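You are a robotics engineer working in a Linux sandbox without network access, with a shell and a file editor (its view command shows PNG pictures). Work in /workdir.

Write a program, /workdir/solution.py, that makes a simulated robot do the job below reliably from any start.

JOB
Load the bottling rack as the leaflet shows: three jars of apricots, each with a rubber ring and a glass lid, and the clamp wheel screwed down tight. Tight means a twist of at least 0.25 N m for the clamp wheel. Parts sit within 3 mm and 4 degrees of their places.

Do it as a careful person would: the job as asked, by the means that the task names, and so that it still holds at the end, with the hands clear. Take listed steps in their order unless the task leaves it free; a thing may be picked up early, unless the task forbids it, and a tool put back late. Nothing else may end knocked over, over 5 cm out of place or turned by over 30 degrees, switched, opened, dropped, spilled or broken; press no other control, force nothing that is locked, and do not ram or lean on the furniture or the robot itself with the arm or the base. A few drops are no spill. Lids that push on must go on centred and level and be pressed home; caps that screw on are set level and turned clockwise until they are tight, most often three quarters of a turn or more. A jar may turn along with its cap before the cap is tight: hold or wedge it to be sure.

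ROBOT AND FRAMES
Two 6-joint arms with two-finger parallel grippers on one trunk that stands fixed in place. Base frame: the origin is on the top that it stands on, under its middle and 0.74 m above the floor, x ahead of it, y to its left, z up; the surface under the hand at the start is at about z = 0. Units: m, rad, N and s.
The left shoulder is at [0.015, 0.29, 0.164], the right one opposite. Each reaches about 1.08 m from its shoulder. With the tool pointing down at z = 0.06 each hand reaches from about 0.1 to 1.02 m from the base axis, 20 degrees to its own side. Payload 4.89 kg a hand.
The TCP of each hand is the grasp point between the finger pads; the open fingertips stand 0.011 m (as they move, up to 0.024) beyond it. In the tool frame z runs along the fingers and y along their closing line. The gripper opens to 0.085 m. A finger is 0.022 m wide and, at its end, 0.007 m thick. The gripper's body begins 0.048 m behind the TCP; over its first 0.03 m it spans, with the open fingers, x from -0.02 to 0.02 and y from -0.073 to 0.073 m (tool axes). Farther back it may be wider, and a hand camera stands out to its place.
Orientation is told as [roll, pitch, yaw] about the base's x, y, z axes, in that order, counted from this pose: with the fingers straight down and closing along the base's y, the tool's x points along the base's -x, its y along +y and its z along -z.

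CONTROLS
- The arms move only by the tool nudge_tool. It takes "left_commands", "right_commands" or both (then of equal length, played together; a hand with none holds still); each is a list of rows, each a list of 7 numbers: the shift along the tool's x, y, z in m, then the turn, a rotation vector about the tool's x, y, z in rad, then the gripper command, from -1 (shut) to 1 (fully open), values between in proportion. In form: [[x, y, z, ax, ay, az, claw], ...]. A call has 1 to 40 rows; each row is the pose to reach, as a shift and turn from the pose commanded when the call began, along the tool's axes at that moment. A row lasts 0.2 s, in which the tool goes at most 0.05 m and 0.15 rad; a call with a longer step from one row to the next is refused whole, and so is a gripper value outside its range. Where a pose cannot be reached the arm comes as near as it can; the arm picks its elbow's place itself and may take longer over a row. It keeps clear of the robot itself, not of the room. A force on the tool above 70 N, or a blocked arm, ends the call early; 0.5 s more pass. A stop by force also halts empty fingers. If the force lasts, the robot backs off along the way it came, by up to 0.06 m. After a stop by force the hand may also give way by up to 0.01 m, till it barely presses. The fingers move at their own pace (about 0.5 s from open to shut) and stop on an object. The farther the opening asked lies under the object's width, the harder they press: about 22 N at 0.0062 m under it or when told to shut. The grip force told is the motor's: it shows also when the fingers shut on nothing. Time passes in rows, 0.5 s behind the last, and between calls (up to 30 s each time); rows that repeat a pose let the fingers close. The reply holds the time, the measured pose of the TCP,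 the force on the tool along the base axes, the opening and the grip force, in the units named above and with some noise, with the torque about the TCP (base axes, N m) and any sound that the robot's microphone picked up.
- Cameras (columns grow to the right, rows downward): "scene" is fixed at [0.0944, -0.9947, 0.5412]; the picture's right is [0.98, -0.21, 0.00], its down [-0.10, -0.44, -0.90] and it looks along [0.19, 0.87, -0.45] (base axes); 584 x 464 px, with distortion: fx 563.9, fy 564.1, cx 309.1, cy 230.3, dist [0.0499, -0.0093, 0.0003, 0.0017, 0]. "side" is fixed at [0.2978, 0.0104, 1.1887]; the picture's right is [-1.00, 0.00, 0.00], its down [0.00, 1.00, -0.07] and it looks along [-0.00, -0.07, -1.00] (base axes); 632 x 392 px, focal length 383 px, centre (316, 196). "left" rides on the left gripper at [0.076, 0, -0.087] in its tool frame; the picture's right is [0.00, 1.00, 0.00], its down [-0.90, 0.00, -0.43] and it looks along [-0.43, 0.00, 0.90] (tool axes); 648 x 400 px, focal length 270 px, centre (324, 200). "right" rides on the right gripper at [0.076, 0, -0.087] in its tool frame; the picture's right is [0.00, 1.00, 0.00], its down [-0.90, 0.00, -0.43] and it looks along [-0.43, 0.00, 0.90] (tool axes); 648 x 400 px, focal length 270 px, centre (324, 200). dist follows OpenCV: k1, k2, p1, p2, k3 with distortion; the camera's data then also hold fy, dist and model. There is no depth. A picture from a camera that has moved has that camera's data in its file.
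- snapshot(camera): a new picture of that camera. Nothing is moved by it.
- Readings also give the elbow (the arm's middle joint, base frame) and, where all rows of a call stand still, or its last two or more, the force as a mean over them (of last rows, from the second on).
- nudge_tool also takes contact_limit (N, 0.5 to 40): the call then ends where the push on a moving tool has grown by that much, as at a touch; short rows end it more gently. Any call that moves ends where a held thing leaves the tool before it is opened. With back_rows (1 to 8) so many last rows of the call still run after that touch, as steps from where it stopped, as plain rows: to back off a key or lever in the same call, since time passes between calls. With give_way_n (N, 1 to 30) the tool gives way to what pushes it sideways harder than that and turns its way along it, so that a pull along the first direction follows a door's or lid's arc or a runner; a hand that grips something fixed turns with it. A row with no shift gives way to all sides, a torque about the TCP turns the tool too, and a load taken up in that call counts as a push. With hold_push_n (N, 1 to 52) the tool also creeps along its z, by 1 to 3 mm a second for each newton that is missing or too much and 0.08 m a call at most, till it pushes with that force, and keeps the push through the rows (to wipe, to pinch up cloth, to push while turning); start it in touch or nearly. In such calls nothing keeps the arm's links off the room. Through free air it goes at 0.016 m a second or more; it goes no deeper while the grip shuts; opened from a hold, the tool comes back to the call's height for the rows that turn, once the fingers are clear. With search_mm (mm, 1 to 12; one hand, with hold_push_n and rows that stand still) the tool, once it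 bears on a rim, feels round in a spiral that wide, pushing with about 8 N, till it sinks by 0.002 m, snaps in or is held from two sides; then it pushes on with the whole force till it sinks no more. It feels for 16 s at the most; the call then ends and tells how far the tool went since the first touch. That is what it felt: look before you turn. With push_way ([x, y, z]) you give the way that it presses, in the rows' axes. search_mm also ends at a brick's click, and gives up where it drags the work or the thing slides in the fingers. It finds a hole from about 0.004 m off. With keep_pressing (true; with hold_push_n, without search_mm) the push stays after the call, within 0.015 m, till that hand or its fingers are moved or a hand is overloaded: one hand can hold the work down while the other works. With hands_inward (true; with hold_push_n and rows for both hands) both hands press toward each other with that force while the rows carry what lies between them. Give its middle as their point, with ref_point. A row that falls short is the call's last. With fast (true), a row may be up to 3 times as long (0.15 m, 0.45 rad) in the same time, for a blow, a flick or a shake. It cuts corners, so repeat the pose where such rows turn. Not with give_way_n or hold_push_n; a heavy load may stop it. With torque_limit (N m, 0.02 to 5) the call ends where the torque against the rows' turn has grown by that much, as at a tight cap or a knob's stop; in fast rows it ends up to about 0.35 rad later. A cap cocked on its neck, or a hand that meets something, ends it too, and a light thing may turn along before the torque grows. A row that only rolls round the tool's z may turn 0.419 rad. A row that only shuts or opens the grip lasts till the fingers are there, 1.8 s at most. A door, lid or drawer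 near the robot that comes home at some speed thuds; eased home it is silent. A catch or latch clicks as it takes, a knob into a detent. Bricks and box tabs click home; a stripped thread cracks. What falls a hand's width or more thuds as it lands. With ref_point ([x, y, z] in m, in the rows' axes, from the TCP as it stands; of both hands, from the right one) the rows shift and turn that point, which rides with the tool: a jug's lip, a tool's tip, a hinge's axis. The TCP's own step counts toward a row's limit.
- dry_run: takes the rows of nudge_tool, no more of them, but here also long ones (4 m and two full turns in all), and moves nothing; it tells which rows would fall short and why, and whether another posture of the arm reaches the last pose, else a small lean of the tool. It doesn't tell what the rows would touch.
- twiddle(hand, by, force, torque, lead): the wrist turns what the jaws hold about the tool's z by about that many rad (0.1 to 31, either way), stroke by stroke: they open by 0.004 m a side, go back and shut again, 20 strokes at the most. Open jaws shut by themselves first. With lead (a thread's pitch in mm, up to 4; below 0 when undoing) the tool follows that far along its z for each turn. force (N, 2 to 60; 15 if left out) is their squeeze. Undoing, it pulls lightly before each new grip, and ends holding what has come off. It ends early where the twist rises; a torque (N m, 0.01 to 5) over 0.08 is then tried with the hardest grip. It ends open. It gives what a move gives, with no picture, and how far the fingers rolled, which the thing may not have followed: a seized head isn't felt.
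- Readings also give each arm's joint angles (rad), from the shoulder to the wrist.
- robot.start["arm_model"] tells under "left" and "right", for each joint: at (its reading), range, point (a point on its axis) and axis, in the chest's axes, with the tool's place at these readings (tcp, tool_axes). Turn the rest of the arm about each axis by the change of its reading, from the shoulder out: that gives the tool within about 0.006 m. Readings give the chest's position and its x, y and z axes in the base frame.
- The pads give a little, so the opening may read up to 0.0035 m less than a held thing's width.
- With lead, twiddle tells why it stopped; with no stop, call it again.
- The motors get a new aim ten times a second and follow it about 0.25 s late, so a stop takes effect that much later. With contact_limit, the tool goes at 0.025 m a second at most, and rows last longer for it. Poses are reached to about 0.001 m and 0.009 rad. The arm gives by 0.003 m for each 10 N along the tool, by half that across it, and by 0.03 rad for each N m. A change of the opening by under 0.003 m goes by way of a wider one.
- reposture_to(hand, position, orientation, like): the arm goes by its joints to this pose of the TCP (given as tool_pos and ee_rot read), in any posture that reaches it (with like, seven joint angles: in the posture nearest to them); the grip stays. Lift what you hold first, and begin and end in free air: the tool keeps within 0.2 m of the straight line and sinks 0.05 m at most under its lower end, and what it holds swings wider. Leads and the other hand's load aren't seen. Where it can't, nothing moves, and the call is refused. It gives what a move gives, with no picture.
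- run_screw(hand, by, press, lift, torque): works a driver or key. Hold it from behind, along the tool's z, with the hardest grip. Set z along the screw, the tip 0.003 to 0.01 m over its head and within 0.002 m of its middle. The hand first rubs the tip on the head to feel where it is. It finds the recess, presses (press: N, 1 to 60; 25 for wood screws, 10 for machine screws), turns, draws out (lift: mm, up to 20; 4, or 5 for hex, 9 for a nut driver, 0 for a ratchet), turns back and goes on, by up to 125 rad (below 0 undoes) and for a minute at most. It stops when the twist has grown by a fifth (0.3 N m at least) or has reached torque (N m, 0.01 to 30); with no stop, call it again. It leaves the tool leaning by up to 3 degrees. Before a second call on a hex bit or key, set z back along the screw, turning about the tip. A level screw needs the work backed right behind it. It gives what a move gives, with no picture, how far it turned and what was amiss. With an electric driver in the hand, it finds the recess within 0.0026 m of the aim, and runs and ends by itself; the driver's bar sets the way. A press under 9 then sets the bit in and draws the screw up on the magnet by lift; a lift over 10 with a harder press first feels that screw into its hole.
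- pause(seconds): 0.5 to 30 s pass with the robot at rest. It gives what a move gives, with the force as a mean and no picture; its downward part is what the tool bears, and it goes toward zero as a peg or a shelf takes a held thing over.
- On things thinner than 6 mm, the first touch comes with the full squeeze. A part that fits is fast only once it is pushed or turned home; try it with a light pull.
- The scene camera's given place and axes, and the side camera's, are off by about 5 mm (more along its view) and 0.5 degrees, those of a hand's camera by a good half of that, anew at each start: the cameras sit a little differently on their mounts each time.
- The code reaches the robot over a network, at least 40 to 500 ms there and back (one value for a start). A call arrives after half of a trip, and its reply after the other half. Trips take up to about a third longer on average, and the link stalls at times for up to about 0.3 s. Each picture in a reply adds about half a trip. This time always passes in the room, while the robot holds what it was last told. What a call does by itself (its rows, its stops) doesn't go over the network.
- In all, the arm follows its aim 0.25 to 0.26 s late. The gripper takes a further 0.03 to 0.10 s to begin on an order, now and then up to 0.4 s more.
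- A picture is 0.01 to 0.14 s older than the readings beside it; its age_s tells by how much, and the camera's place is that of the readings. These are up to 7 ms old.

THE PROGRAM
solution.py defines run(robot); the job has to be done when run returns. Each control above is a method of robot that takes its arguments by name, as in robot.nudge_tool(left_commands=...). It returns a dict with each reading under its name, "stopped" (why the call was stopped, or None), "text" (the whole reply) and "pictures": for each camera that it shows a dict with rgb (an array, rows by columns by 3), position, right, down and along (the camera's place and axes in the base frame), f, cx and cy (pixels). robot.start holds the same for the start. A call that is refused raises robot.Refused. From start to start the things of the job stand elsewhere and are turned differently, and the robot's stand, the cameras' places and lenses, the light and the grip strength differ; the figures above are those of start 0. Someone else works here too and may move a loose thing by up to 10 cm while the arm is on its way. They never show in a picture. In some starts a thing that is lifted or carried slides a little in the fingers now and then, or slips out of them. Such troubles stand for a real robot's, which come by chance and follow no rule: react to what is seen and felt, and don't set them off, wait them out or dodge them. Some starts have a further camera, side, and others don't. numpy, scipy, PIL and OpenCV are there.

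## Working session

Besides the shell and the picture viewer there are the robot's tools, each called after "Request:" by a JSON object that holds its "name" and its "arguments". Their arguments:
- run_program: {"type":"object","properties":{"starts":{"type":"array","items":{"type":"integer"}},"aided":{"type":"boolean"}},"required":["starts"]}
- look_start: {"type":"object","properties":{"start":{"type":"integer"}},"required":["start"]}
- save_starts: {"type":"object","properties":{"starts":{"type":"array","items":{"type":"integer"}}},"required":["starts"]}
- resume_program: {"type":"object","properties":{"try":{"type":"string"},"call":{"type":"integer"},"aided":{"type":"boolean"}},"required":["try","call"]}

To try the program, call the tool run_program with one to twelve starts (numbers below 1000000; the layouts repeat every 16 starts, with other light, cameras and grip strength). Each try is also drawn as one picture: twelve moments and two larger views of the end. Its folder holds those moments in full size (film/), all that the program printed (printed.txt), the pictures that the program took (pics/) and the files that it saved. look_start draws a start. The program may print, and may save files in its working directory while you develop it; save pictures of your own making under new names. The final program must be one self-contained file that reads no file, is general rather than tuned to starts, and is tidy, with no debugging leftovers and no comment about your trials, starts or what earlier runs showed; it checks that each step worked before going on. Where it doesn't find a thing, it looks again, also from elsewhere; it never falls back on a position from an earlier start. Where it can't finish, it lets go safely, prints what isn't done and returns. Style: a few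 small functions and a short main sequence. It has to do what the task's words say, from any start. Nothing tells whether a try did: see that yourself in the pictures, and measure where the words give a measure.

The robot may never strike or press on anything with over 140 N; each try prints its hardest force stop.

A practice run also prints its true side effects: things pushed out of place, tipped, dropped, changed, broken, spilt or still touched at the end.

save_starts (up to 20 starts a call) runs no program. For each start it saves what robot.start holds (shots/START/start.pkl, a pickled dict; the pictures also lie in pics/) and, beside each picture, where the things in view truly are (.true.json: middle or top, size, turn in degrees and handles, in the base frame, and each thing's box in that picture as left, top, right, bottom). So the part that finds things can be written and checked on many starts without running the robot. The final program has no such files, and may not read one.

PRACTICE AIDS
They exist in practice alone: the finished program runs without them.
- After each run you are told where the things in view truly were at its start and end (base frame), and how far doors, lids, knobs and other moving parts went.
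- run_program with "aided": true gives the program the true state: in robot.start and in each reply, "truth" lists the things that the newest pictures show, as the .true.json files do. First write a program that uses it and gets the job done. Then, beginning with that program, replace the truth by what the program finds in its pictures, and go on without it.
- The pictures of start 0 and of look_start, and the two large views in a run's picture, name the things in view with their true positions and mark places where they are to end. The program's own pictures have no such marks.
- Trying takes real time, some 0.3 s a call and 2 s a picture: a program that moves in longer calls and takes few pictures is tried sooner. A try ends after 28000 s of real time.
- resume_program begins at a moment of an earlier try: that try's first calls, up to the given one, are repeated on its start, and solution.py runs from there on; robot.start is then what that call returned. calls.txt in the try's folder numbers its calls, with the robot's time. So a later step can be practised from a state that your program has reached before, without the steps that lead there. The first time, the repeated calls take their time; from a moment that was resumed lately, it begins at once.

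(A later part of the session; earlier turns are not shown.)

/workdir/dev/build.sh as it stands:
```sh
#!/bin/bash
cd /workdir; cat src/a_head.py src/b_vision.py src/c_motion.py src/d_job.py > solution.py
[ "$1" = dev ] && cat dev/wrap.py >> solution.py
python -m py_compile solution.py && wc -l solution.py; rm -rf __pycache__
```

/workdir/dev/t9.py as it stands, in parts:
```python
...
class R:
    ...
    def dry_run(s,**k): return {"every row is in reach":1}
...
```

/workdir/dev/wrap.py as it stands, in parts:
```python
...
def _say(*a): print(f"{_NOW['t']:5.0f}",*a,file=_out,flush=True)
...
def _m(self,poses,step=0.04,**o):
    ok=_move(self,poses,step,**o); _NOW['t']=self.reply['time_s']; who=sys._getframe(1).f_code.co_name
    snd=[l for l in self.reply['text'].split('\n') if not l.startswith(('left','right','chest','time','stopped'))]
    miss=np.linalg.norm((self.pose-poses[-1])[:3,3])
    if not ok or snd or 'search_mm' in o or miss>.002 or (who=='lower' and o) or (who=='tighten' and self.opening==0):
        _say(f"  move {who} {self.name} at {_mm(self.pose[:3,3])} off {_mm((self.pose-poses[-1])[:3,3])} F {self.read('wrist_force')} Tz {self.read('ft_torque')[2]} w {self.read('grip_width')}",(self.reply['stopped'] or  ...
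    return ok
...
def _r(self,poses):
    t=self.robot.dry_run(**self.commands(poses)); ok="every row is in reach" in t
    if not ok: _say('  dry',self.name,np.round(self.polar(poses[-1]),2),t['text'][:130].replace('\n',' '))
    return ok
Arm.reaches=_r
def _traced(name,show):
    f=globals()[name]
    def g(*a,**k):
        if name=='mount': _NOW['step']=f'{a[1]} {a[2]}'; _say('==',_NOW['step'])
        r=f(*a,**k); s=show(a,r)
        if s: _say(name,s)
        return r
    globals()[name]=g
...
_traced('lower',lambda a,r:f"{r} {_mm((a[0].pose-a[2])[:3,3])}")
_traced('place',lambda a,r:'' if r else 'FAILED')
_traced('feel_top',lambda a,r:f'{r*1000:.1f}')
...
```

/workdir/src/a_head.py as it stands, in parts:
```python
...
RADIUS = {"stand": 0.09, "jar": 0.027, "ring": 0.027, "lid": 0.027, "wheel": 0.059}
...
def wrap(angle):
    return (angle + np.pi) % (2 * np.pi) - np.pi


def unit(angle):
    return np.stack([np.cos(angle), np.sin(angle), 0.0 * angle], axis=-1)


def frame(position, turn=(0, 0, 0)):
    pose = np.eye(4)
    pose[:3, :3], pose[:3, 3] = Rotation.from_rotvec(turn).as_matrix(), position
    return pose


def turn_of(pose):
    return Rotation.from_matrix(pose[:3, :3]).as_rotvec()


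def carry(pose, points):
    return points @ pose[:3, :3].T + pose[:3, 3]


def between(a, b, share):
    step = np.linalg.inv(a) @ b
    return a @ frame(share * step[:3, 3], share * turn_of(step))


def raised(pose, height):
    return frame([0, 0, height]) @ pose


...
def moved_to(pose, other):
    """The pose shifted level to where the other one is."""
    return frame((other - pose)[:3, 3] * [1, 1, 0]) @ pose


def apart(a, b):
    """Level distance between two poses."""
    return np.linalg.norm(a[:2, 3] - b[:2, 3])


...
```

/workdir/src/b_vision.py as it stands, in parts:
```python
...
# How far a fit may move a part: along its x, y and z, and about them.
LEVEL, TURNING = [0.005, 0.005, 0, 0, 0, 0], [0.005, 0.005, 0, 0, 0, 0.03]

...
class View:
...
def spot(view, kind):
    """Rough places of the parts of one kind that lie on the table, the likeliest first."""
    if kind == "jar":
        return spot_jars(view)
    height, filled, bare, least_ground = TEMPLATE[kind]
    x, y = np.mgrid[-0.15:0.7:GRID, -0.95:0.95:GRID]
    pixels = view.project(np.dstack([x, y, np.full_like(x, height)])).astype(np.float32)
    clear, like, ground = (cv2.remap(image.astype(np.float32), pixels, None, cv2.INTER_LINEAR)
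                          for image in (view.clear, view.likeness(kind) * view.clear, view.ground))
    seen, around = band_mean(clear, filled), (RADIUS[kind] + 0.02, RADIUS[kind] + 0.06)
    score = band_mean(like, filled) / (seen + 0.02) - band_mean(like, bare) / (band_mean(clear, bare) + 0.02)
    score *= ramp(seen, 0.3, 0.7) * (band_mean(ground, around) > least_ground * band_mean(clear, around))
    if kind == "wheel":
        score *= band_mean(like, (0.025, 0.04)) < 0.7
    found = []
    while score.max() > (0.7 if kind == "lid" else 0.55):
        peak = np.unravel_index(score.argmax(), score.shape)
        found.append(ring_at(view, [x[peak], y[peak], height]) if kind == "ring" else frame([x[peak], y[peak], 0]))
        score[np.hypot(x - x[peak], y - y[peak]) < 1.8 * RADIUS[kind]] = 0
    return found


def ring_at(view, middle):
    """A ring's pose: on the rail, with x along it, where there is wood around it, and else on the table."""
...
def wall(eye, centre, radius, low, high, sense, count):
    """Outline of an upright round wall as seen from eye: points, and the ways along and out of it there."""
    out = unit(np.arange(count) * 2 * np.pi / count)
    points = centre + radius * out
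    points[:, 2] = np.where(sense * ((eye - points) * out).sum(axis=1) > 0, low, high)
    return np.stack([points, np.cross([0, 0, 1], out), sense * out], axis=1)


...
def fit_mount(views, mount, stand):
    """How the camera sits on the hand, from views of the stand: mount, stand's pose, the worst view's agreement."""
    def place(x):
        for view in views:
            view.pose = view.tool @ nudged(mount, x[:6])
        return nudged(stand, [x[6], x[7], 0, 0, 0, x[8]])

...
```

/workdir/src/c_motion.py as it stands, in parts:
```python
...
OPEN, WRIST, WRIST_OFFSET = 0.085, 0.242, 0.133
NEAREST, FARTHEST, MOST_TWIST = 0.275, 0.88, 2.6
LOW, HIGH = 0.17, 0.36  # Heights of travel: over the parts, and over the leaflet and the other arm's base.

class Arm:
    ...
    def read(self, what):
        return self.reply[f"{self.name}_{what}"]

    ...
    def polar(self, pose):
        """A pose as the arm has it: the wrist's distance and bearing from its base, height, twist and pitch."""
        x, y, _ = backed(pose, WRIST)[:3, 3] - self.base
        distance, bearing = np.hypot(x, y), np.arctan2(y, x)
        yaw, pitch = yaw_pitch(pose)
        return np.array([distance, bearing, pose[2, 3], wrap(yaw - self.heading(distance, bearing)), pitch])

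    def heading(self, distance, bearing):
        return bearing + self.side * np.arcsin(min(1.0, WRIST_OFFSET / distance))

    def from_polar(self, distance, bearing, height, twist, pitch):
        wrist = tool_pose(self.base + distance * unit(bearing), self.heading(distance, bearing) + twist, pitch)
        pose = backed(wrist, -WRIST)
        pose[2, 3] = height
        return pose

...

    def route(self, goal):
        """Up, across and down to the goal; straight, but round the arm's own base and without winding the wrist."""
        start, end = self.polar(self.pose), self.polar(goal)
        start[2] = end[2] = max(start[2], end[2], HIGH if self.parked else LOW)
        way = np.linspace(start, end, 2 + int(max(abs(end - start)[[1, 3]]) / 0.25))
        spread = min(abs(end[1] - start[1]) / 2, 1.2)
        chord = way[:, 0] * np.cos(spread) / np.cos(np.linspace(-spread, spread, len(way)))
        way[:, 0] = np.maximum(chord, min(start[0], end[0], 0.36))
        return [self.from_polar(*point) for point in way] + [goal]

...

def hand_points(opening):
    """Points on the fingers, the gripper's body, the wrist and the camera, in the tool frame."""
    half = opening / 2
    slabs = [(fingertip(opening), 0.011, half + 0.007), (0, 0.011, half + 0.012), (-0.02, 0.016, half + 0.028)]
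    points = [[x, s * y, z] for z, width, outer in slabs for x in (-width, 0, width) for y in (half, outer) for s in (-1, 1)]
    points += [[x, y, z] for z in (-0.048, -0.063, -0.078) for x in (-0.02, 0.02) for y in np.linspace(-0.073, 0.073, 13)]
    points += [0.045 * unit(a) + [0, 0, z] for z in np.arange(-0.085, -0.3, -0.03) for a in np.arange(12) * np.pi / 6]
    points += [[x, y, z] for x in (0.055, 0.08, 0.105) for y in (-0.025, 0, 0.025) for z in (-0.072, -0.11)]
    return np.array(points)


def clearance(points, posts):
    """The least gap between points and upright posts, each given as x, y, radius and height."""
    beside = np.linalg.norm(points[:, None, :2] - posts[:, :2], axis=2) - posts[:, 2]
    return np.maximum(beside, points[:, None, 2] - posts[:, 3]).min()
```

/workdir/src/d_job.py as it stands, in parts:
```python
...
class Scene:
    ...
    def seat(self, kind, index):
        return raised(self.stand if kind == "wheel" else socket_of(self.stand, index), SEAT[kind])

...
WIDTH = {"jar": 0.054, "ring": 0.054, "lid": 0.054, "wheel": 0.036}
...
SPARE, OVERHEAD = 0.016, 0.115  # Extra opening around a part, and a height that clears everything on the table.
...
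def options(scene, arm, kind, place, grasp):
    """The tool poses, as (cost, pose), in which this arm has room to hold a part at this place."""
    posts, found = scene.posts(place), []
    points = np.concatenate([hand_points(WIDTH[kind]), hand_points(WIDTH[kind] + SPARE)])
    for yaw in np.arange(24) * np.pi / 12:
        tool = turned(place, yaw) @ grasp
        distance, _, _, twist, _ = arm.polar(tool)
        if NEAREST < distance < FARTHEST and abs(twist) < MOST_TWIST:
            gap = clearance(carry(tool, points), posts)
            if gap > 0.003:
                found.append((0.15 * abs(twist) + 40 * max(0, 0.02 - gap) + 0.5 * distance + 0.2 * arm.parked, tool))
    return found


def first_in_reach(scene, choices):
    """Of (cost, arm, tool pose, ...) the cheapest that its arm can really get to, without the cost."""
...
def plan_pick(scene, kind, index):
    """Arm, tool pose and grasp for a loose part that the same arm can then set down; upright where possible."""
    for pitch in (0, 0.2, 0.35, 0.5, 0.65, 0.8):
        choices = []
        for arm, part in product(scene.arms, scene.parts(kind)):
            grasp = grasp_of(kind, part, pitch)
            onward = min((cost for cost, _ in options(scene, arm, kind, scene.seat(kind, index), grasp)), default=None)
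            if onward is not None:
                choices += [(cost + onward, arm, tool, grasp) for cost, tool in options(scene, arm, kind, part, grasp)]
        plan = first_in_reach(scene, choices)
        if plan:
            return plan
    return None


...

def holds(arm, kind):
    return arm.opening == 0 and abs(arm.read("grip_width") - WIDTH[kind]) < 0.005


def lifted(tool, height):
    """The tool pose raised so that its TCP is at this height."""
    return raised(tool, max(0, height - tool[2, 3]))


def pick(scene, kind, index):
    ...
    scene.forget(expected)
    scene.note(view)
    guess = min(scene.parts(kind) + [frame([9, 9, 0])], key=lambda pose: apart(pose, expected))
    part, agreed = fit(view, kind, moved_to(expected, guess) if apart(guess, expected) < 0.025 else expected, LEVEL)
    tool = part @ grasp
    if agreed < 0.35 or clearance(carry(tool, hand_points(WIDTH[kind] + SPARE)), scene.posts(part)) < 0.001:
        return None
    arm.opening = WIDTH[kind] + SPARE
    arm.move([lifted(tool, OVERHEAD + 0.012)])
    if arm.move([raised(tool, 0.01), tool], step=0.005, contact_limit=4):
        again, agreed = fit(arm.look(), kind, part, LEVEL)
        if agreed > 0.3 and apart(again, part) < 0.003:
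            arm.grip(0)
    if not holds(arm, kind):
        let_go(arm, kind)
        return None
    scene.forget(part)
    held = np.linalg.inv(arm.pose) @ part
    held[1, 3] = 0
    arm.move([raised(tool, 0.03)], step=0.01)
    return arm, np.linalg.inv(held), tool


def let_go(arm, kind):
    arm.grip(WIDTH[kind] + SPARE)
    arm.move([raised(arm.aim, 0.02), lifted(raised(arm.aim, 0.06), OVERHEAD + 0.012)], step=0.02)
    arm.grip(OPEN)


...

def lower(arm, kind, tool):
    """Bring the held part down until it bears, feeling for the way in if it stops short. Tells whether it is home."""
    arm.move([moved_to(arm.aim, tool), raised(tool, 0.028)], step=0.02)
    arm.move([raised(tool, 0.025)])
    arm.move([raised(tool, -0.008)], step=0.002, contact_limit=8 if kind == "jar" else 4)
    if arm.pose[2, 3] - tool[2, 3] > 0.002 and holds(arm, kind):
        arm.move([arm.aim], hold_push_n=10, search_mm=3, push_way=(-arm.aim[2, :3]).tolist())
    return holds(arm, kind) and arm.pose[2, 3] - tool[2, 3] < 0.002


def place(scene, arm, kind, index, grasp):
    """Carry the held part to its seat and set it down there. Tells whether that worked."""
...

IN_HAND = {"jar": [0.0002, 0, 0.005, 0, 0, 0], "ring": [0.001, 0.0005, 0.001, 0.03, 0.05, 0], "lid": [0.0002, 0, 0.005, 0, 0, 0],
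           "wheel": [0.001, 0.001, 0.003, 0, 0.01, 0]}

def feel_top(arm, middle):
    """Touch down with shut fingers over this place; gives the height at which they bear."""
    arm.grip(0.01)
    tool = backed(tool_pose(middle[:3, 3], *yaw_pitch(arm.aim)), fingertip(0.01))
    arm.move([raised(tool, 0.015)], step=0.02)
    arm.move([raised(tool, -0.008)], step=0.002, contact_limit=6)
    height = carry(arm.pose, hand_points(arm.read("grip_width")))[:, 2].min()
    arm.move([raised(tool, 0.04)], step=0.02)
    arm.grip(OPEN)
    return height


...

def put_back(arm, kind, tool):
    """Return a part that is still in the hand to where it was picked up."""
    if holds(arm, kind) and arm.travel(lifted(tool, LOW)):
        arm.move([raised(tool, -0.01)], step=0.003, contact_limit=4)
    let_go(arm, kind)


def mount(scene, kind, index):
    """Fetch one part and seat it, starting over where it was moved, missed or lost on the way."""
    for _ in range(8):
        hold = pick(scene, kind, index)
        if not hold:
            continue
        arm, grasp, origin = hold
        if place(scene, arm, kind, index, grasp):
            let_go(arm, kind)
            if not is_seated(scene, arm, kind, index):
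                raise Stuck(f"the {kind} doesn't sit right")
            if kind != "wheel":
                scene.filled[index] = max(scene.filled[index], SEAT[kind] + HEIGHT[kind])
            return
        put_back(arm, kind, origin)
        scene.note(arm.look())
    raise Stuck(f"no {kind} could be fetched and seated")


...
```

View /workdir/runs/012_start0/film.png

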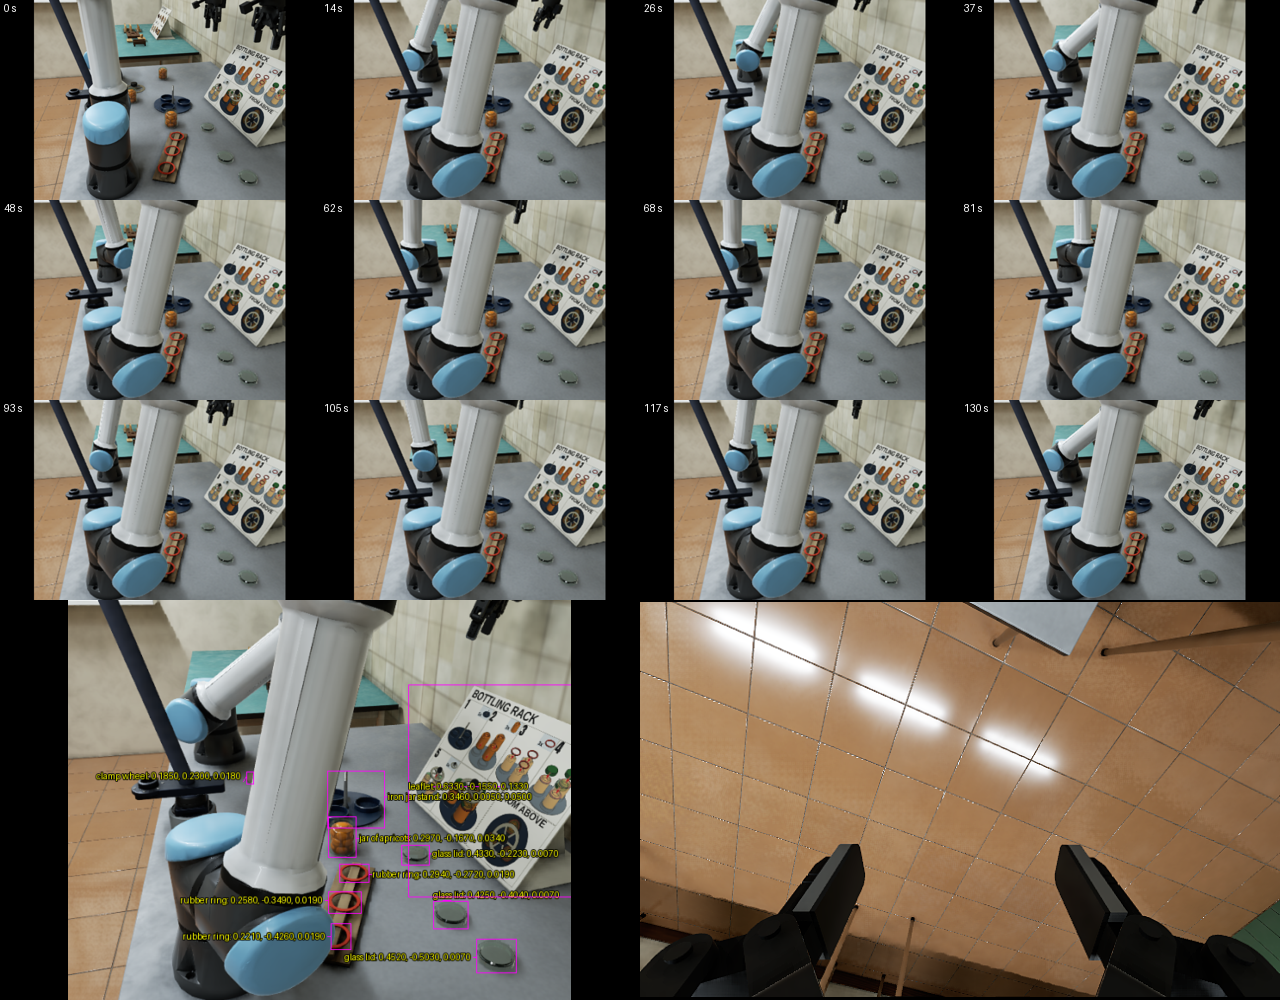

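```bash
cd /workdir; grep -v " dry \|move travel" runs/011_start14/trace.txt | cut -c1-170 | sed -n 4,40p;  grep -v " dry \|move travel" runs/011_start3/trace.txt | cut -c1-170 | sed -n 36,60p
```

```text
   75 == jar 0
   75 plan_pick right [ 0.65  1.35  0.05 -0.09  0.  ] at 204.9 215.1 46.2
   81   [9] pick jar q 0.87 at 208.2 220.4 0.0 d -3.5 0.3 0.0 tilt 0.0 | err 0.2 0.4 0.0 ttilt 0
   88   move pick right at 212.5 220.2 43.8 off 4.3 -0.2 -2.4 F [0.1, 0.5, 0.9] Tz 0.02 w 0.0702  
   88   [10] pick jar q 0.57 at 208.5 220.9 0.0 d 0.6 -0.0 0.0 tilt 0.0 | err 0.5 0.9 0.0 ttilt 0
   91 pick held 1.8 -0.0 44.1 w 0.0531
   95   [11] place jar q 0.77 at 357.1 -37.8 121.2 d 0.9 0.0 1.7 tilt 0.1 | err 1.0 0.2 2.2 ttilt 0
   95   [11] find_seat stand q 0.89 at 264.5 -17.3 0.0 d 0.2 0.3 0.0 tilt 0.0 | err 0.5 0.7 0.0 ttilt 0
  102   move lower right at 311.8 -39.5 50.5 off -0.6 0.1 10.1 F [-0.6, -0.4, -2.6] Tz 0.01 w 0.0531 stopped in row 15 (right hand): the force on the tool changed by as m
  119   move lower right at 311.6 -43.0 50.6 off -0.2 -3.5 0.1 F [7.2, -5.2, 5.0] Tz -0.11 w 0.0531  ['the right tool went since the first touch: [-0.0004, -0.003, 0.0003
  119 lower False -0.8 -3.4 2.2
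  121   move place right at 309.0 -42.2 66.9 off -2.6 0.8 -3.7 F [0.0, -0.1, -1.9] Tz 0.0 w 0.0531  
  123   [12] place jar q 0.81 at 357.1 -37.1 119.5 d -0.1 0.0 0.2 tilt 0.1 | err 1.1 -0.2 1.5 ttilt 0
  123   [12] find_seat stand q 0.89 at 264.3 -20.3 0.0 d 1.1 -2.8 0.0 tilt 0.0 | err 0.3 0.7 0.0 ttilt 0
  130   move lower right at 312.2 -43.3 60.9 off 0.7 1.0 20.7 F [0.2, -0.5, -2.0] Tz 0.01 w 0.0531 stopped in row 9 (right hand): the force on the tool changed by as much
  136   move lower right at 312.6 -46.1 50.6 off 0.4 -2.8 -10.3 F [-0.7, 0.8, -2.3] Tz 0.0 w 0.0531 stopped in row 2 (right hand): it sank and bears again, or is held fro
  136 lower False 1.1 -1.8 2.4
  140   [13] place jar q 0.72 at 356.6 -43.0 117.9 d 0.1 0.0 -0.3 tilt 0.1 | err 1.6 0.0 1.9 ttilt 0
  140   [13] find_seat stand q 0.89 at 264.7 -21.1 0.0 d 0.7 -0.5 0.0 tilt 0.0 | err 0.7 -0.1 0.0 ttilt 0
  147   move lower right at 311.2 -45.3 50.3 off -0.4 0.1 9.8 F [0.4, -0.6, -1.6] Tz -0.04 w 0.0531 stopped in row 16 (right hand): the force on the tool changed by as mu
  147 lower True -0.4 0.1 1.8
  152   [14] is_seated jar q 0.74 at 309.5 -44.8 6.0 d -1.4 -0.1 0.0 tilt 0.0 | err 0.5 0.2 0.0 ttilt 0
  152 == jar 1
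  152 plan_pick right [ 0.8   1.26  0.05 -0.05  0.  ] at 302.3 337.2 46.2
  156   [15] pick jar q 0.87 at 301.6 336.4 0.0 d -4.3 0.2 0.0 tilt 0.0 | err 0.6 0.4 0.0 ttilt 0
  163   move pick right at 299.7 336.7 46.8 off -1.9 0.3 0.6 F [-0.6, -0.1, 0.0] Tz 0.02 w 0.0703  
  163   [16] pick jar q 0.64 at 301.8 337.3 0.0 d 0.9 0.3 0.0 tilt 0.0 | err 0.8 1.3 0.0 ttilt 0
  167 pick held 0.1 0.0 47.7 w 0.054
  170   [17] place jar q 0.71 at 275.3 76.7 121.2 d 1.5 0.0 1.9 tilt 0.5 | err 0.1 0.9 2.2 ttilt 0
  170   [17] find_seat stand q 0.69 at 264.6 -21.3 0.0 d -0.0 -0.3 0.0 tilt 0.0 | err 0.6 -0.3 -0.0 ttilt 0
  173   move lower right at 258.2 28.4 80.2 off -4.1 -0.6 0.4 F [-0.4, 0.4, -0.9] Tz 0.02 w 0.054  
  178   move lower right at 263.5 29.0 53.9 off 1.2 -0.0 10.1 F [0.9, 0.1, -0.6] Tz -0.01 w 0.054 stopped in row 15 (right hand): the force on the tool changed by as much
  182   move lower right at 261.2 31.5 53.9 off -2.3 2.5 0.0 F [1.5, 0.0, -2.2] Tz -0.02 w 0.054 stopped in row 2 (right hand): it sank and bears again, or is held from t
  182 lower False -1.1 2.5 2.1
  186   [18] place jar q 0.76 at 260.4 75.4 120.8 d 0.0 -0.0 -0.2 tilt 0.2 | err -0.7 1.4 1.8 ttilt 0
  186   [18] find_seat stand q 0.68 at 264.3 -21.4 0.0 d -0.3 -0.2 0.0 tilt 0.0 | err 0.3 -0.4 0.0 ttilt 0
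  194   move lower right at 262.3 28.8 53.8 off -0.1 -0.1 9.8 F [0.1, -0.1, -1.6] Tz 0.03 w 0.054 stopped in row 14 (right hand): the force on the tool changed by as much
  285 place FAILED
  288   move put_back left at 242.8 407.7 169.6 off 4.2 2.3 137.5 F [3.7, 3.3, -3.9] Tz 0.01 w 0.0543 stopped in row 2 (left hand): the force on the tool changed by as mu
  291   move grip left at 243.3 408.2 169.3 off 0.5 0.5 -0.3 F [0.9, -0.2, 0.3] Tz 0.03 w 0.0703  ['the left upper arm leant on something, up to 5 N', 'heard: thud', 'har
  292   move let_go left at 241.9 406.6 230.2 off -1.1 -1.3 0.7 F [-0.2, -0.8, -0.7] Tz -0.03 w 0.0703  ['hardest press of base, trunk or arm so far: 31 N']
  294   move grip left at 241.9 406.6 230.1 off -0.7 -0.8 0.4 F [-0.4, 0.3, 0.0] Tz 0.0 w 0.0852  ['hardest press of base, trunk or arm so far: 31 N']
  302 plan_pick right [ 0.72  1.33  0.05 -2.2   0.35] at 186.9 351.7 45.0
  320   [26] pick jar q 0.29 at 177.4 354.1 0.0 d -0.4 -1.1 0.0 tilt 0.0 | err 1.4 2.1 7.0 ttilt 90
  320 pick FAILED
  320 plan_pick right [ 0.81  1.36  0.05 -0.93  0.2 ] at 182.4 355.3 45.8
  328   [27] pick jar q 0.32 at 178.9 352.5 -0.0 d 0.3 -1.6 -0.0 tilt 0.0 | err 2.9 0.5 7.0 ttilt 90
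  328 pick FAILED
  328 plan_pick right [0.78 1.42 0.05 1.89 0.  ] at 178.2 354.0 46.2
  338   [28] pick jar q 0.27 at 175.3 351.7 0.0 d 7.5 1.4 0.0 tilt 0.0 | err -0.7 -0.3 7.0 ttilt 90
  338 pick FAILED
  338 plan_pick right [0.78 1.41 0.05 0.85 0.  ] at 182.8 353.1 46.2
  344   [29] pick jar q 0.24 at 182.3 351.6 0.0 d -0.1 -1.5 0.0 tilt 0.0 | err 6.3 -0.4 7.0 ttilt 90
  344 pick FAILED
  344 plan_pick right [0.78 1.42 0.05 0.85 0.  ] at 181.0 350.9 46.2
  347   [30] pick jar q 0.28 at 175.2 355.6 0.0 d 6.8 2.4 0.0 tilt 0.0 | err -0.8 3.6 7.0 ttilt 90
  347 pick FAILED
  347 plan_pick right [0.78 1.42 0.05 0.85 0.  ] at 180.7 350.9 46.2
  351   [31] pick jar q 0.36 at 176.3 354.5 0.0 d 5.6 2.2 0.0 tilt 0.0 | err 0.3 2.5 7.0 ttilt 90
  353   move pick right at 175.6 354.5 127.0 off -0.7 0.0 0.0 F [0.2, -0.1, 0.2] Tz 0.01 w 0.0701  ['hardest press of base, trunk or arm so far: 31 N']
  354   move pick right at 175.8 354.9 115.3 off -0.5 0.4 69.1 F [0.5, -0.9, 0.1] Tz -0.01 w 0.0701  ['hardest press of base, trunk or arm so far: 31 N']
  354   [32] pick jar q 0.36 at 175.0 355.9 0.0 d 1.9 0.4 0.0 tilt 0.0 | err -1.0 3.9 7.0 ttilt 90
```

```bash
cd /workdir; grep -v " dry " runs/011_start3/trace.txt | awk '$1>=256 && $1<=292' | cut -c1-330; grep -i "jar" runs/011_start3/pics/*.true.json 2>/dev/null | head -0; python3 - <<'E'
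import json
for t in json.load(open('shots/3/pics/000_side.true.json')) if __import__('os').path.exists('shots/3/pics/000_side.true.json') else []: print(t['name'],t['centre'])
E
ls shots/3/pics; cat dev/layout.py | head -20
```

```text
  256   move travel left at -235.7 687.9 360.1 off -0.7 -2.3 0.1 F [-0.6, 0.4, -0.4] Tz -0.01 w 0.0847  
  256 plan_pick left [ 0.29  0.32  0.04 -0.    0.65] at 235.0 408.5 42.1
  274   move travel left at 237.4 405.3 127.6 off 2.4 -3.2 0.6 F [-0.8, 0.3, -1.1] Tz 0.01 w 0.0847  
  274   [23] pick jar q 0.96 at 230.0 396.8 0.0 d -1.6 -0.1 0.0 tilt 0.0 | err 1.0 -0.2 0.0 ttilt 0
  281   move pick left at 237.3 407.1 42.5 off -1.3 1.7 0.4 F [0.3, -0.2, 0.7] Tz 0.0 w 0.0703  
  281   [24] pick jar q 0.98 at 230.6 396.6 0.0 d 0.3 -0.5 0.0 tilt 0.0 | err 1.6 -0.4 0.0 ttilt 0
  285 pick held -16.0 -0.0 41.5 w 0.0543
  285 place FAILED
  287   move travel left at 241.9 406.8 169.7 off 3.3 1.4 -0.3 F [8.0, 7.5, -8.4] Tz 0.06 w 0.0543  ['the left upper arm leant on something, up to 32 N', 'hardest press of base, trunk or arm so far: 31 N']
  288   move put_back left at 242.8 407.7 169.6 off 4.2 2.3 137.5 F [3.7, 3.3, -3.9] Tz 0.01 w 0.0543 stopped in row 2 (left hand): the force on the tool changed by as much as was asked; the commanded pose now li ['the left upper arm leant on something, up to 12 N', 'hardest press of base, trunk or arm so far: 31 N']
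  291   move grip left at 243.3 408.2 169.3 off 0.5 0.5 -0.3 F [0.9, -0.2, 0.3] Tz 0.03 w 0.0703  ['the left upper arm leant on something, up to 5 N', 'heard: thud', 'hardest press of base, trunk or arm so far: 31 N']
  292   move let_go left at 241.9 406.6 230.2 off -1.1 -1.3 0.7 F [-0.2, -0.8, -0.7] Tz -0.03 w 0.0703  ['hardest press of base, trunk or arm so far: 31 N']
000_left.json
000_left.png
000_left.true.json
000_right.json
000_right.png
000_right.true.json
000_scene.json
000_scene.png
000_scene.true.json
000_side.json
000_side.png
000_side.true.json
import pickle, json, glob, numpy as np, cv2
def truth(i):
    seen={}
    for f in glob.glob(f'/workdir/shots/{i}/pics/*.true.json'):
        for t in json.load(open(f))['things']:
            seen[(t['name'],tuple(t['centre']))]=t
    return list(seen.values())
if __name__=='__main__':
    ims=[]
    for i in range(16):
        s=pickle.load(open(f'shots/{i}/start.pkl','rb'))
        S=330
        im=np.full((400,500,3),255,np.uint8)
        P=lambda x,y:(int(250-y*S*0.85),int(340-x*S*0.85*1.0))
        k=S*0.85
        for t in truth(i):
            x,y,_=t['centre']; n=t['name']
            col={'jar of apricots':(0,140,255),'rubber ring':(0,0,220),'glass lid':(0,160,0),'clamp wheel':(100,100,100),'iron jar stand':(120,0,0)}.get(n,(0,0,0))
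            if n in('leaflet','ring rest'):
                a=np.radians(t['yaw']);u=np.array([np.cos(a),np.sin(a)]);v=np.array([-u[1],u[0]])Traceback (most recent call last):
  File "<stdin>", line 2, in <module>
TypeError: string indices must be integers, not 'str'
```

```bash
cd /workdir; awk '$1>=282 && $1<=286' runs/011_start3/trace.txt | cut -c1-200; cat dev/t9.py; grep -h " dry " runs/011_start*/trace.txt | grep -v "joint 6" | sed 's/.*(row [0-9]*: //; s/; short.*//' | sort | uniq -c
```

```text
  285 pick held -16.0 -0.0 41.5 w 0.0543
  285   dry left [ 0.28 -0.15  0.05  0.63  0.65] left hand would fall short: row 2, 3, 4, 5 (row 2: the arm would meet the robot's body; short by 0.027 m and 0.035 rad; another po
  285 place FAILED
exec(open('/workdir/dev/vt.py').read()+open('/workdir/src/c_motion.py').read()+open('/workdir/src/d_job.py').read())
E=[]
for f in sorted(glob.glob('runs/005*/log.pkl')+['runs/004_start2/log.pkl']):
    for l in pickle.load(open(f,'rb')):
        if l['tag'] not in('survey','calib','pre ring'): continue
        v=V(l)
        for p in spot(v,'ring'):
            t=min(tr(l,'ring'),key=lambda q:apart(p,q)); E.append((p[2,3],wrap(2*(turn_of(p)[2]-turn_of(t)[2]+np.pi/2))/2))
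E=np.array(E); print(len(E),(E[:,0]<.01).sum(),np.percentile(abs(E[:,1]),[50,90,100]))
class R:
    def __init__(s,i): s.start=pickle.load(open(f'shots/{i}/start.pkl','rb'))
    def dry_run(s,**k): return {"every row is in reach":1}
sys.path.insert(0,'dev'); from layout import truth
Arm.park=lambda s:None
for i in range(16):
    sc=Scene(R(i)); l=dict(truth=truth(i)); sc.stand=tr(l,'stand')[0]
    sc.rail=[turned(p,np.pi/2) for p in tr(l,'ring')]
    sc.loose=[(k,p) for k in COUNT for p in (tr(l,k) if k!='ring' else sc.rail)]; o=''; t0=time.time()
    for k,n in COUNT.items():
        for j in range(n):
            r=plan_pick(sc,k,j)
            if not r: o+=' NONE'; continue
            a,t,g=r; sc.forget(t@np.linalg.inv(g)); P=a.polar(t); o+=f" {k[0]}:{a.name[0]}{P[0]:.2f}"+(f"/p{P[4]:.2f}" if P[4]>.01 else '')
            if k!='wheel': sc.filled[j]=max(sc.filled[j],SEAT[k]+HEIGHT[k])
    print(i,o,round(time.time()-t0,1))
      6 joint 3 at its end (1 is at the shoulder)
     39 the arm would meet the other arm
      8 the arm would meet the robot's body
```

```bash
cd /workdir; python3 - <<'E'
import re
p='src/c_motion.py'; s=open(p).read()
a=s.index("    def route(self, goal):"); b=s.index("def hand_points(opening):")
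s=s[:a]+'''    def shoulder(self, pose):
        """Points along the middle of the shoulder's housing, when the tool is at this pose."""
        return self.base + np.outer([0, 0.07, 0.14], unit(self.heading(*self.polar(pose)[:2]) - self.side * np.pi / 2))

    def route(self, goal):
        """Up, across and down to the goal; straight, but round the arm's own base and without winding the wrist."""
        start, end = self.polar(self.pose), self.polar(goal)
        start[2], end[2] = max(start[2], LOW), max(end[2], LOW)
        way = np.linspace(start, end, 2 + int(max(abs(end - start)[[1, 3]]) / 0.25))
        spread = min(abs(end[1] - start[1]) / 2, 1.2)
        way[:, 0] = np.maximum(way[:, 0] * np.cos(spread) / np.cos(np.linspace(-spread, spread, len(way))), 0.36)
        return [self.from_polar(*point) for point in (start, *way, end)] + [goal]

    def commands(self, poses):
        """Rows count from the commanded pose, but along the axes that the tool really has."""
        axes, turn, rows = self.pose[:3, :3], np.zeros(3), []
        for pose in poses:
            short = turn_of(axes.T @ pose[:3, :3] @ self.aim[:3, :3].T @ axes)
            long = short * (1 - 2 * np.pi / (np.linalg.norm(short) + 1e-9))
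            turn = short if np.linalg.norm(short - turn) <= np.linalg.norm(long - turn) else long
            rows.append([*((pose - self.aim)[:3, 3] @ axes).tolist(), *turn.tolist(), 2 * self.opening / OPEN - 1])
        return {f"{self.name}_commands": rows}

    def reaches(self, poses):
        return "every row is in reach" in self.robot.dry_run(**self.commands(poses))

    def move(self, poses, step=0.04, **options):
        """Go through the poses; tells whether the arm got to the last one without being stopped."""
        rows = []
        for start, goal in zip([self.aim] + poses, poses):
            change = np.linalg.inv(start) @ goal
            count = 1 + int(max(np.linalg.norm(change[:3, 3]) / step, np.linalg.norm(turn_of(change)) / 0.14))
            rows += [between(start, goal, (k + 1) / count) for k in range(count)]
        for first in range(0, len(rows), 20):
            part = rows[first:first + 20]
            self.reply = self.robot.nudge_tool(**self.commands(part + part[-1:]), **options)
            if self.reply["stopped"] or np.linalg.norm((self.pose - part[-1])[:3, 3]) > 0.008:
                self.aim = self.pose
                return False
            # The reading scatters about the commanded pose, and reckoning that pose drifts with the way gone.
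            self.aim = between(part[-1], self.pose, min(0.3 + 3 * apart(self.aim, part[-1]), 1))
        return True

    def settle(self, goal):
        """Go to a pose in free air, and mend what the arm is off by."""
        for _ in range(4):
            if not self.move([goal]) or apart(self.pose, goal) < 0.0005:
                break

    def grip(self, opening):
        self.opening = opening
        self.move([self.aim, self.aim])
        return self.read("grip_width")

    def travel(self, goal):
        self.parked = False
        return self.move(self.route(goal))

    def park(self):
        if not self.parked:
            self.parked = self.travel(self.from_polar(0.4, self.side * 2.4, HIGH, -self.side * 1.5, 0))


'''+s[b:]
s=s.replace("LOW, HIGH = 0.17, 0.36  # Heights of travel: over the parts, and over the leaflet and the other arm's base.","LOW, HIGH = 0.17, 0.34  # Heights of the TCP that clear the parts, and the leaflet.")
open(p,'w').write(s)

p='src/b_vision.py'; s=open(p).read()
s=s.replace("    return found\n\n\ndef wall(","    return [pose for pose in found if pose[0, 3] < 0.7]\n\n\ndef wall(")
open(p,'w').write(s)

p='src/d_job.py'; s=open(p).read()
a=s.index("IN_HAND = {"); b=s.index("def feel_top")
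s=s[:a]+s[b:]
s=s.replace('''def holds(arm, kind):
    return arm.opening == 0 and abs(arm.read("grip_width") - WIDTH[kind]) < 0.005''','''# How a part may shift in the fingers (as for a fit), and how high over its seat it stands when it bears on the rim.
IN_HAND = {"jar": SLIDING, "ring": [0.001, 0.0005, 0, 0.03, 0.05, 0], "lid": SLIDING, "wheel": SLIDING}
RIM = {"jar": 0.014, "ring": 0.008, "lid": 0.005, "wheel": 0.011}


def holds(arm, kind):
    return arm.opening == 0 and abs(arm.read("grip_width") - WIDTH[kind]) < 0.0025''')
s=s.replace('''            gap = clearance(carry(tool, points), posts)
''','''            shoulder = np.linalg.norm((arm.shoulder(tool) - place[:3, 3])[:, :2], axis=1).min() - 0.085 - RADIUS[kind]
            gap = min(clearance(carry(tool, points), posts), shoulder)
''')
s=s.replace('''            onward = min((cost for cost, _ in options(scene, arm, kind, scene.seat(kind, index), grasp)), default=None)
            if onward is not None:
                choices += [(cost + onward, arm, tool, grasp) for cost, tool in options(scene, arm, kind, part, grasp)]
''','''            onward = min((cost for cost, _ in options(scene, arm, kind, scene.seat(kind, index), grasp)), default=5)
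            choices += [(cost + onward, arm, tool, grasp) for cost, tool in options(scene, arm, kind, part, grasp)]
''')
s=s.replace('''    """Arm, tool pose and grasp for a loose part that the same arm can then set down; upright where possible."""''','''    """Arm, tool pose and grasp for a loose part: upright where possible, and best with the seat in that arm's reach."""''')
s=s.replace('''    arm.move([lifted(tool, OVERHEAD + 0.012)])
    if arm.move([raised(tool, 0.01), tool], step=0.005, contact_limit=4):
''','''    arm.settle(lifted(tool, OVERHEAD + 0.012))
    if arm.move([tool], step=0.005, contact_limit=4):
        arm.settle(tool)
''')
s=s.replace("    return arm, np.linalg.inv(held), tool\n","    return arm, np.linalg.inv(held)\n")
a=s.index("def lower("); b=s.index("def place(")
s=s[:a]+'''def lower(arm, kind, tool):
    """Bring the held part down until it bears, feeling for the way in if it stops short. Tells whether it is home."""
    arm.move([moved_to(arm.aim, tool), raised(tool, RIM[kind] + 0.01)], step=0.02)
    arm.settle(raised(tool, RIM[kind] + 0.006))
    arm.move([raised(tool, -0.008)], step=0.002, contact_limit=8 if kind == "jar" else 4)
    if arm.pose[2, 3] - tool[2, 3] > RIM[kind] / 2 and holds(arm, kind) and kind != "ring":
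        arm.move([arm.aim], hold_push_n=10, search_mm=3, push_way=(-arm.aim[2, :3]).tolist())
    return holds(arm, kind) and arm.pose[2, 3] - tool[2, 3] < RIM[kind] / 2


'''+s[b:]
a=s.index("def put_back("); b=s.index("def mount(")
s=s[:a]+'''def set_aside(scene, arm, kind, grasp):
    """Put a part that is still in the hand down on a free patch of table, to be gripped anew."""
    choices, posts = [], scene.posts(np.eye(4) + 9)
    for x, y in product(np.arange(0.2, 0.39, 0.045), np.arange(-0.6, 0.61, 0.05)):
        patch = frame([x, y, 0])
        room = clearance(patch[None, :3, 3] - [0, 0, 1], posts) - RADIUS[kind]
        if room > 0.025 and holds(arm, kind):
            choices += [(cost + 3 * abs(y) - 20 * min(room, 0.07), arm, tool) for cost, tool in options(scene, arm, kind, patch, grasp)]
    plan = first_in_reach(scene, choices)
    if plan and arm.travel(lifted(plan[1], OVERHEAD)):
        arm.move([raised(plan[1], -0.01)], step=0.004, contact_limit=4)
    let_go(arm, kind)


'''+s[b:]
s=s.replace("        arm, grasp, origin = hold\n","        arm, grasp = hold\n").replace("        put_back(arm, kind, origin)\n","        set_aside(scene, arm, kind, grasp)\n")
open(p,'w').write(s)
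p='src/b_vision.py'; s=open(p).read()
s=s.replace("LEVEL, TURNING = [0.005, 0.005, 0, 0, 0, 0], [0.005, 0.005, 0, 0, 0, 0.03]","LEVEL, TURNING, SLIDING = [0.005, 0.005, 0, 0, 0, 0], [0.005, 0.005, 0, 0, 0, 0.03], [0, 0, 0.005, 0, 0, 0]")
open(p,'w').write(s)
p='dev/wrap.py'; s=open(p).read()
s=s.replace("miss>.002 or (who=='lower' and o)","miss>.0025 or (who=='lower' and o)")
s=s.replace("_traced('place',","_traced('set_aside',lambda a,r:'done')\n_traced('place',")
s=s.replace("(self.reply['stopped'] or '')[:110]","(self.reply['stopped'] or '').split('): ')[-1][:40]")
s=s.replace("""    if not ok: _say('  dry',self.name,np.round(self.polar(poses[-1]),2),t['text'][:130].replace('\\n',' '))""","""    if not ok: _say('  dry',self.name,np.round(self.polar(poses[-1]),2),len(poses),t['text'].split('(',1)[-1][:75].replace('\\n',' '))""")
open(p,'w').write(s)
E
cat dev/build.sh; sed -i 's/sc.rail=\[turned(p,np.pi\/2) for p in tr(l,.ring.)\]/&/' dev/t9.py; python3 dev/t9.py; dev/build.sh dev
```

```text
#!/bin/bash
cd /workdir; cat src/a_head.py src/b_vision.py src/c_motion.py src/d_job.py > solution.py
[ "$1" = dev ] && cat dev/wrap.py >> solution.py
python -m py_compile solution.py && wc -l solution.py; rm -rf __pycache__
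102 0 [0.01306635 0.08648754 0.37827202]
0  j:l0.32 j:l0.35 j:r0.35 r:r0.28 r:l0.79 r:l0.86 l:r0.37 l:r0.42 l:r0.40 w:r0.66 1.2
1  j:l0.37 j:l0.39 j:r0.78 r:l0.62 r:l0.70 r:l0.79 l:r0.35 l:l0.51 l:r0.41 w:l0.36 1.1
2  j:l0.40 j:l0.42 j:l0.28/p0.20 r:l0.65 r:l0.73 r:l0.81 l:r0.30 l:r0.36 l:l0.86 w:r0.66 1.0
3  j:r0.83 j:l0.32/p0.20 j:l0.29/p0.65 r:r0.33 r:r0.40 r:l0.45 l:r0.42 l:r0.45 l:l0.56 w:l0.33 1.2
4  j:r0.37 j:r0.70 j:r0.79 r:r0.29 r:l0.70 r:l0.78 l:r0.29 l:l0.51 l:l0.67 w:l0.49 0.9
5  j:l0.45 j:l0.43 j:r0.73 r:r0.36 r:l0.69 r:r0.35 l:r0.32 l:l0.65 l:r0.60 w:l0.33 1.1
6  j:l0.28 j:r0.60 j:r0.70 r:l0.64 r:l0.72 r:l0.81 l:r0.32 l:r0.42 l:r0.48 w:l0.39 1.0
7  j:l0.33 j:l0.33 j:r0.68 r:r0.29 r:l0.75 r:l0.83 l:r0.44 l:l0.60 l:l0.85 w:l0.45 1.1
8  j:l0.33 j:l0.35 j:r0.53 r:r0.32 r:l0.60 r:l0.74 l:r0.46 l:l0.66 l:r0.29/p0.20 w:l0.33 1.0
9  j:l0.34 j:r0.61 j:r0.82 r:r0.29 r:l0.70 r:l0.78 l:r0.28 l:l0.72 l:r0.28/p0.20 w:l0.34 1.2
10  j:r0.61 j:r0.70 j:r0.81 r:r0.30 r:l0.73 r:l0.82 l:r0.41 l:l0.68 l:r0.45 w:l0.43 1.4
11  j:l0.33 j:l0.43 j:r0.75 r:r0.33 r:l0.63 r:l0.71 l:r0.28 l:l0.69 l:r0.46 w:l0.30 1.5
12  j:r0.53 j:r0.61 j:r0.75 r:r0.30 r:l0.73 r:l0.81 l:r0.33 l:r0.36 l:l0.60 w:l0.39 1.2
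13  j:l0.42 j:r0.67 j:r0.86 r:l0.53 r:l0.61 r:l0.69 l:l0.36 l:r0.36 l:r0.36 w:l0.33 1.0
14  j:r0.66 j:r0.72 j:r0.79 r:l0.66 r:l0.73 r:l0.80 l:r0.29 l:r0.48 l:l0.48 w:l0.46 1.0
15  j:r0.58 j:l0.28 j:r0.74 r:l0.79 r:l0.87 r:r0.31/p0.20 l:r0.39 l:r0.45 l:l0.73 w:l0.40 1.2
914 solution.py
```

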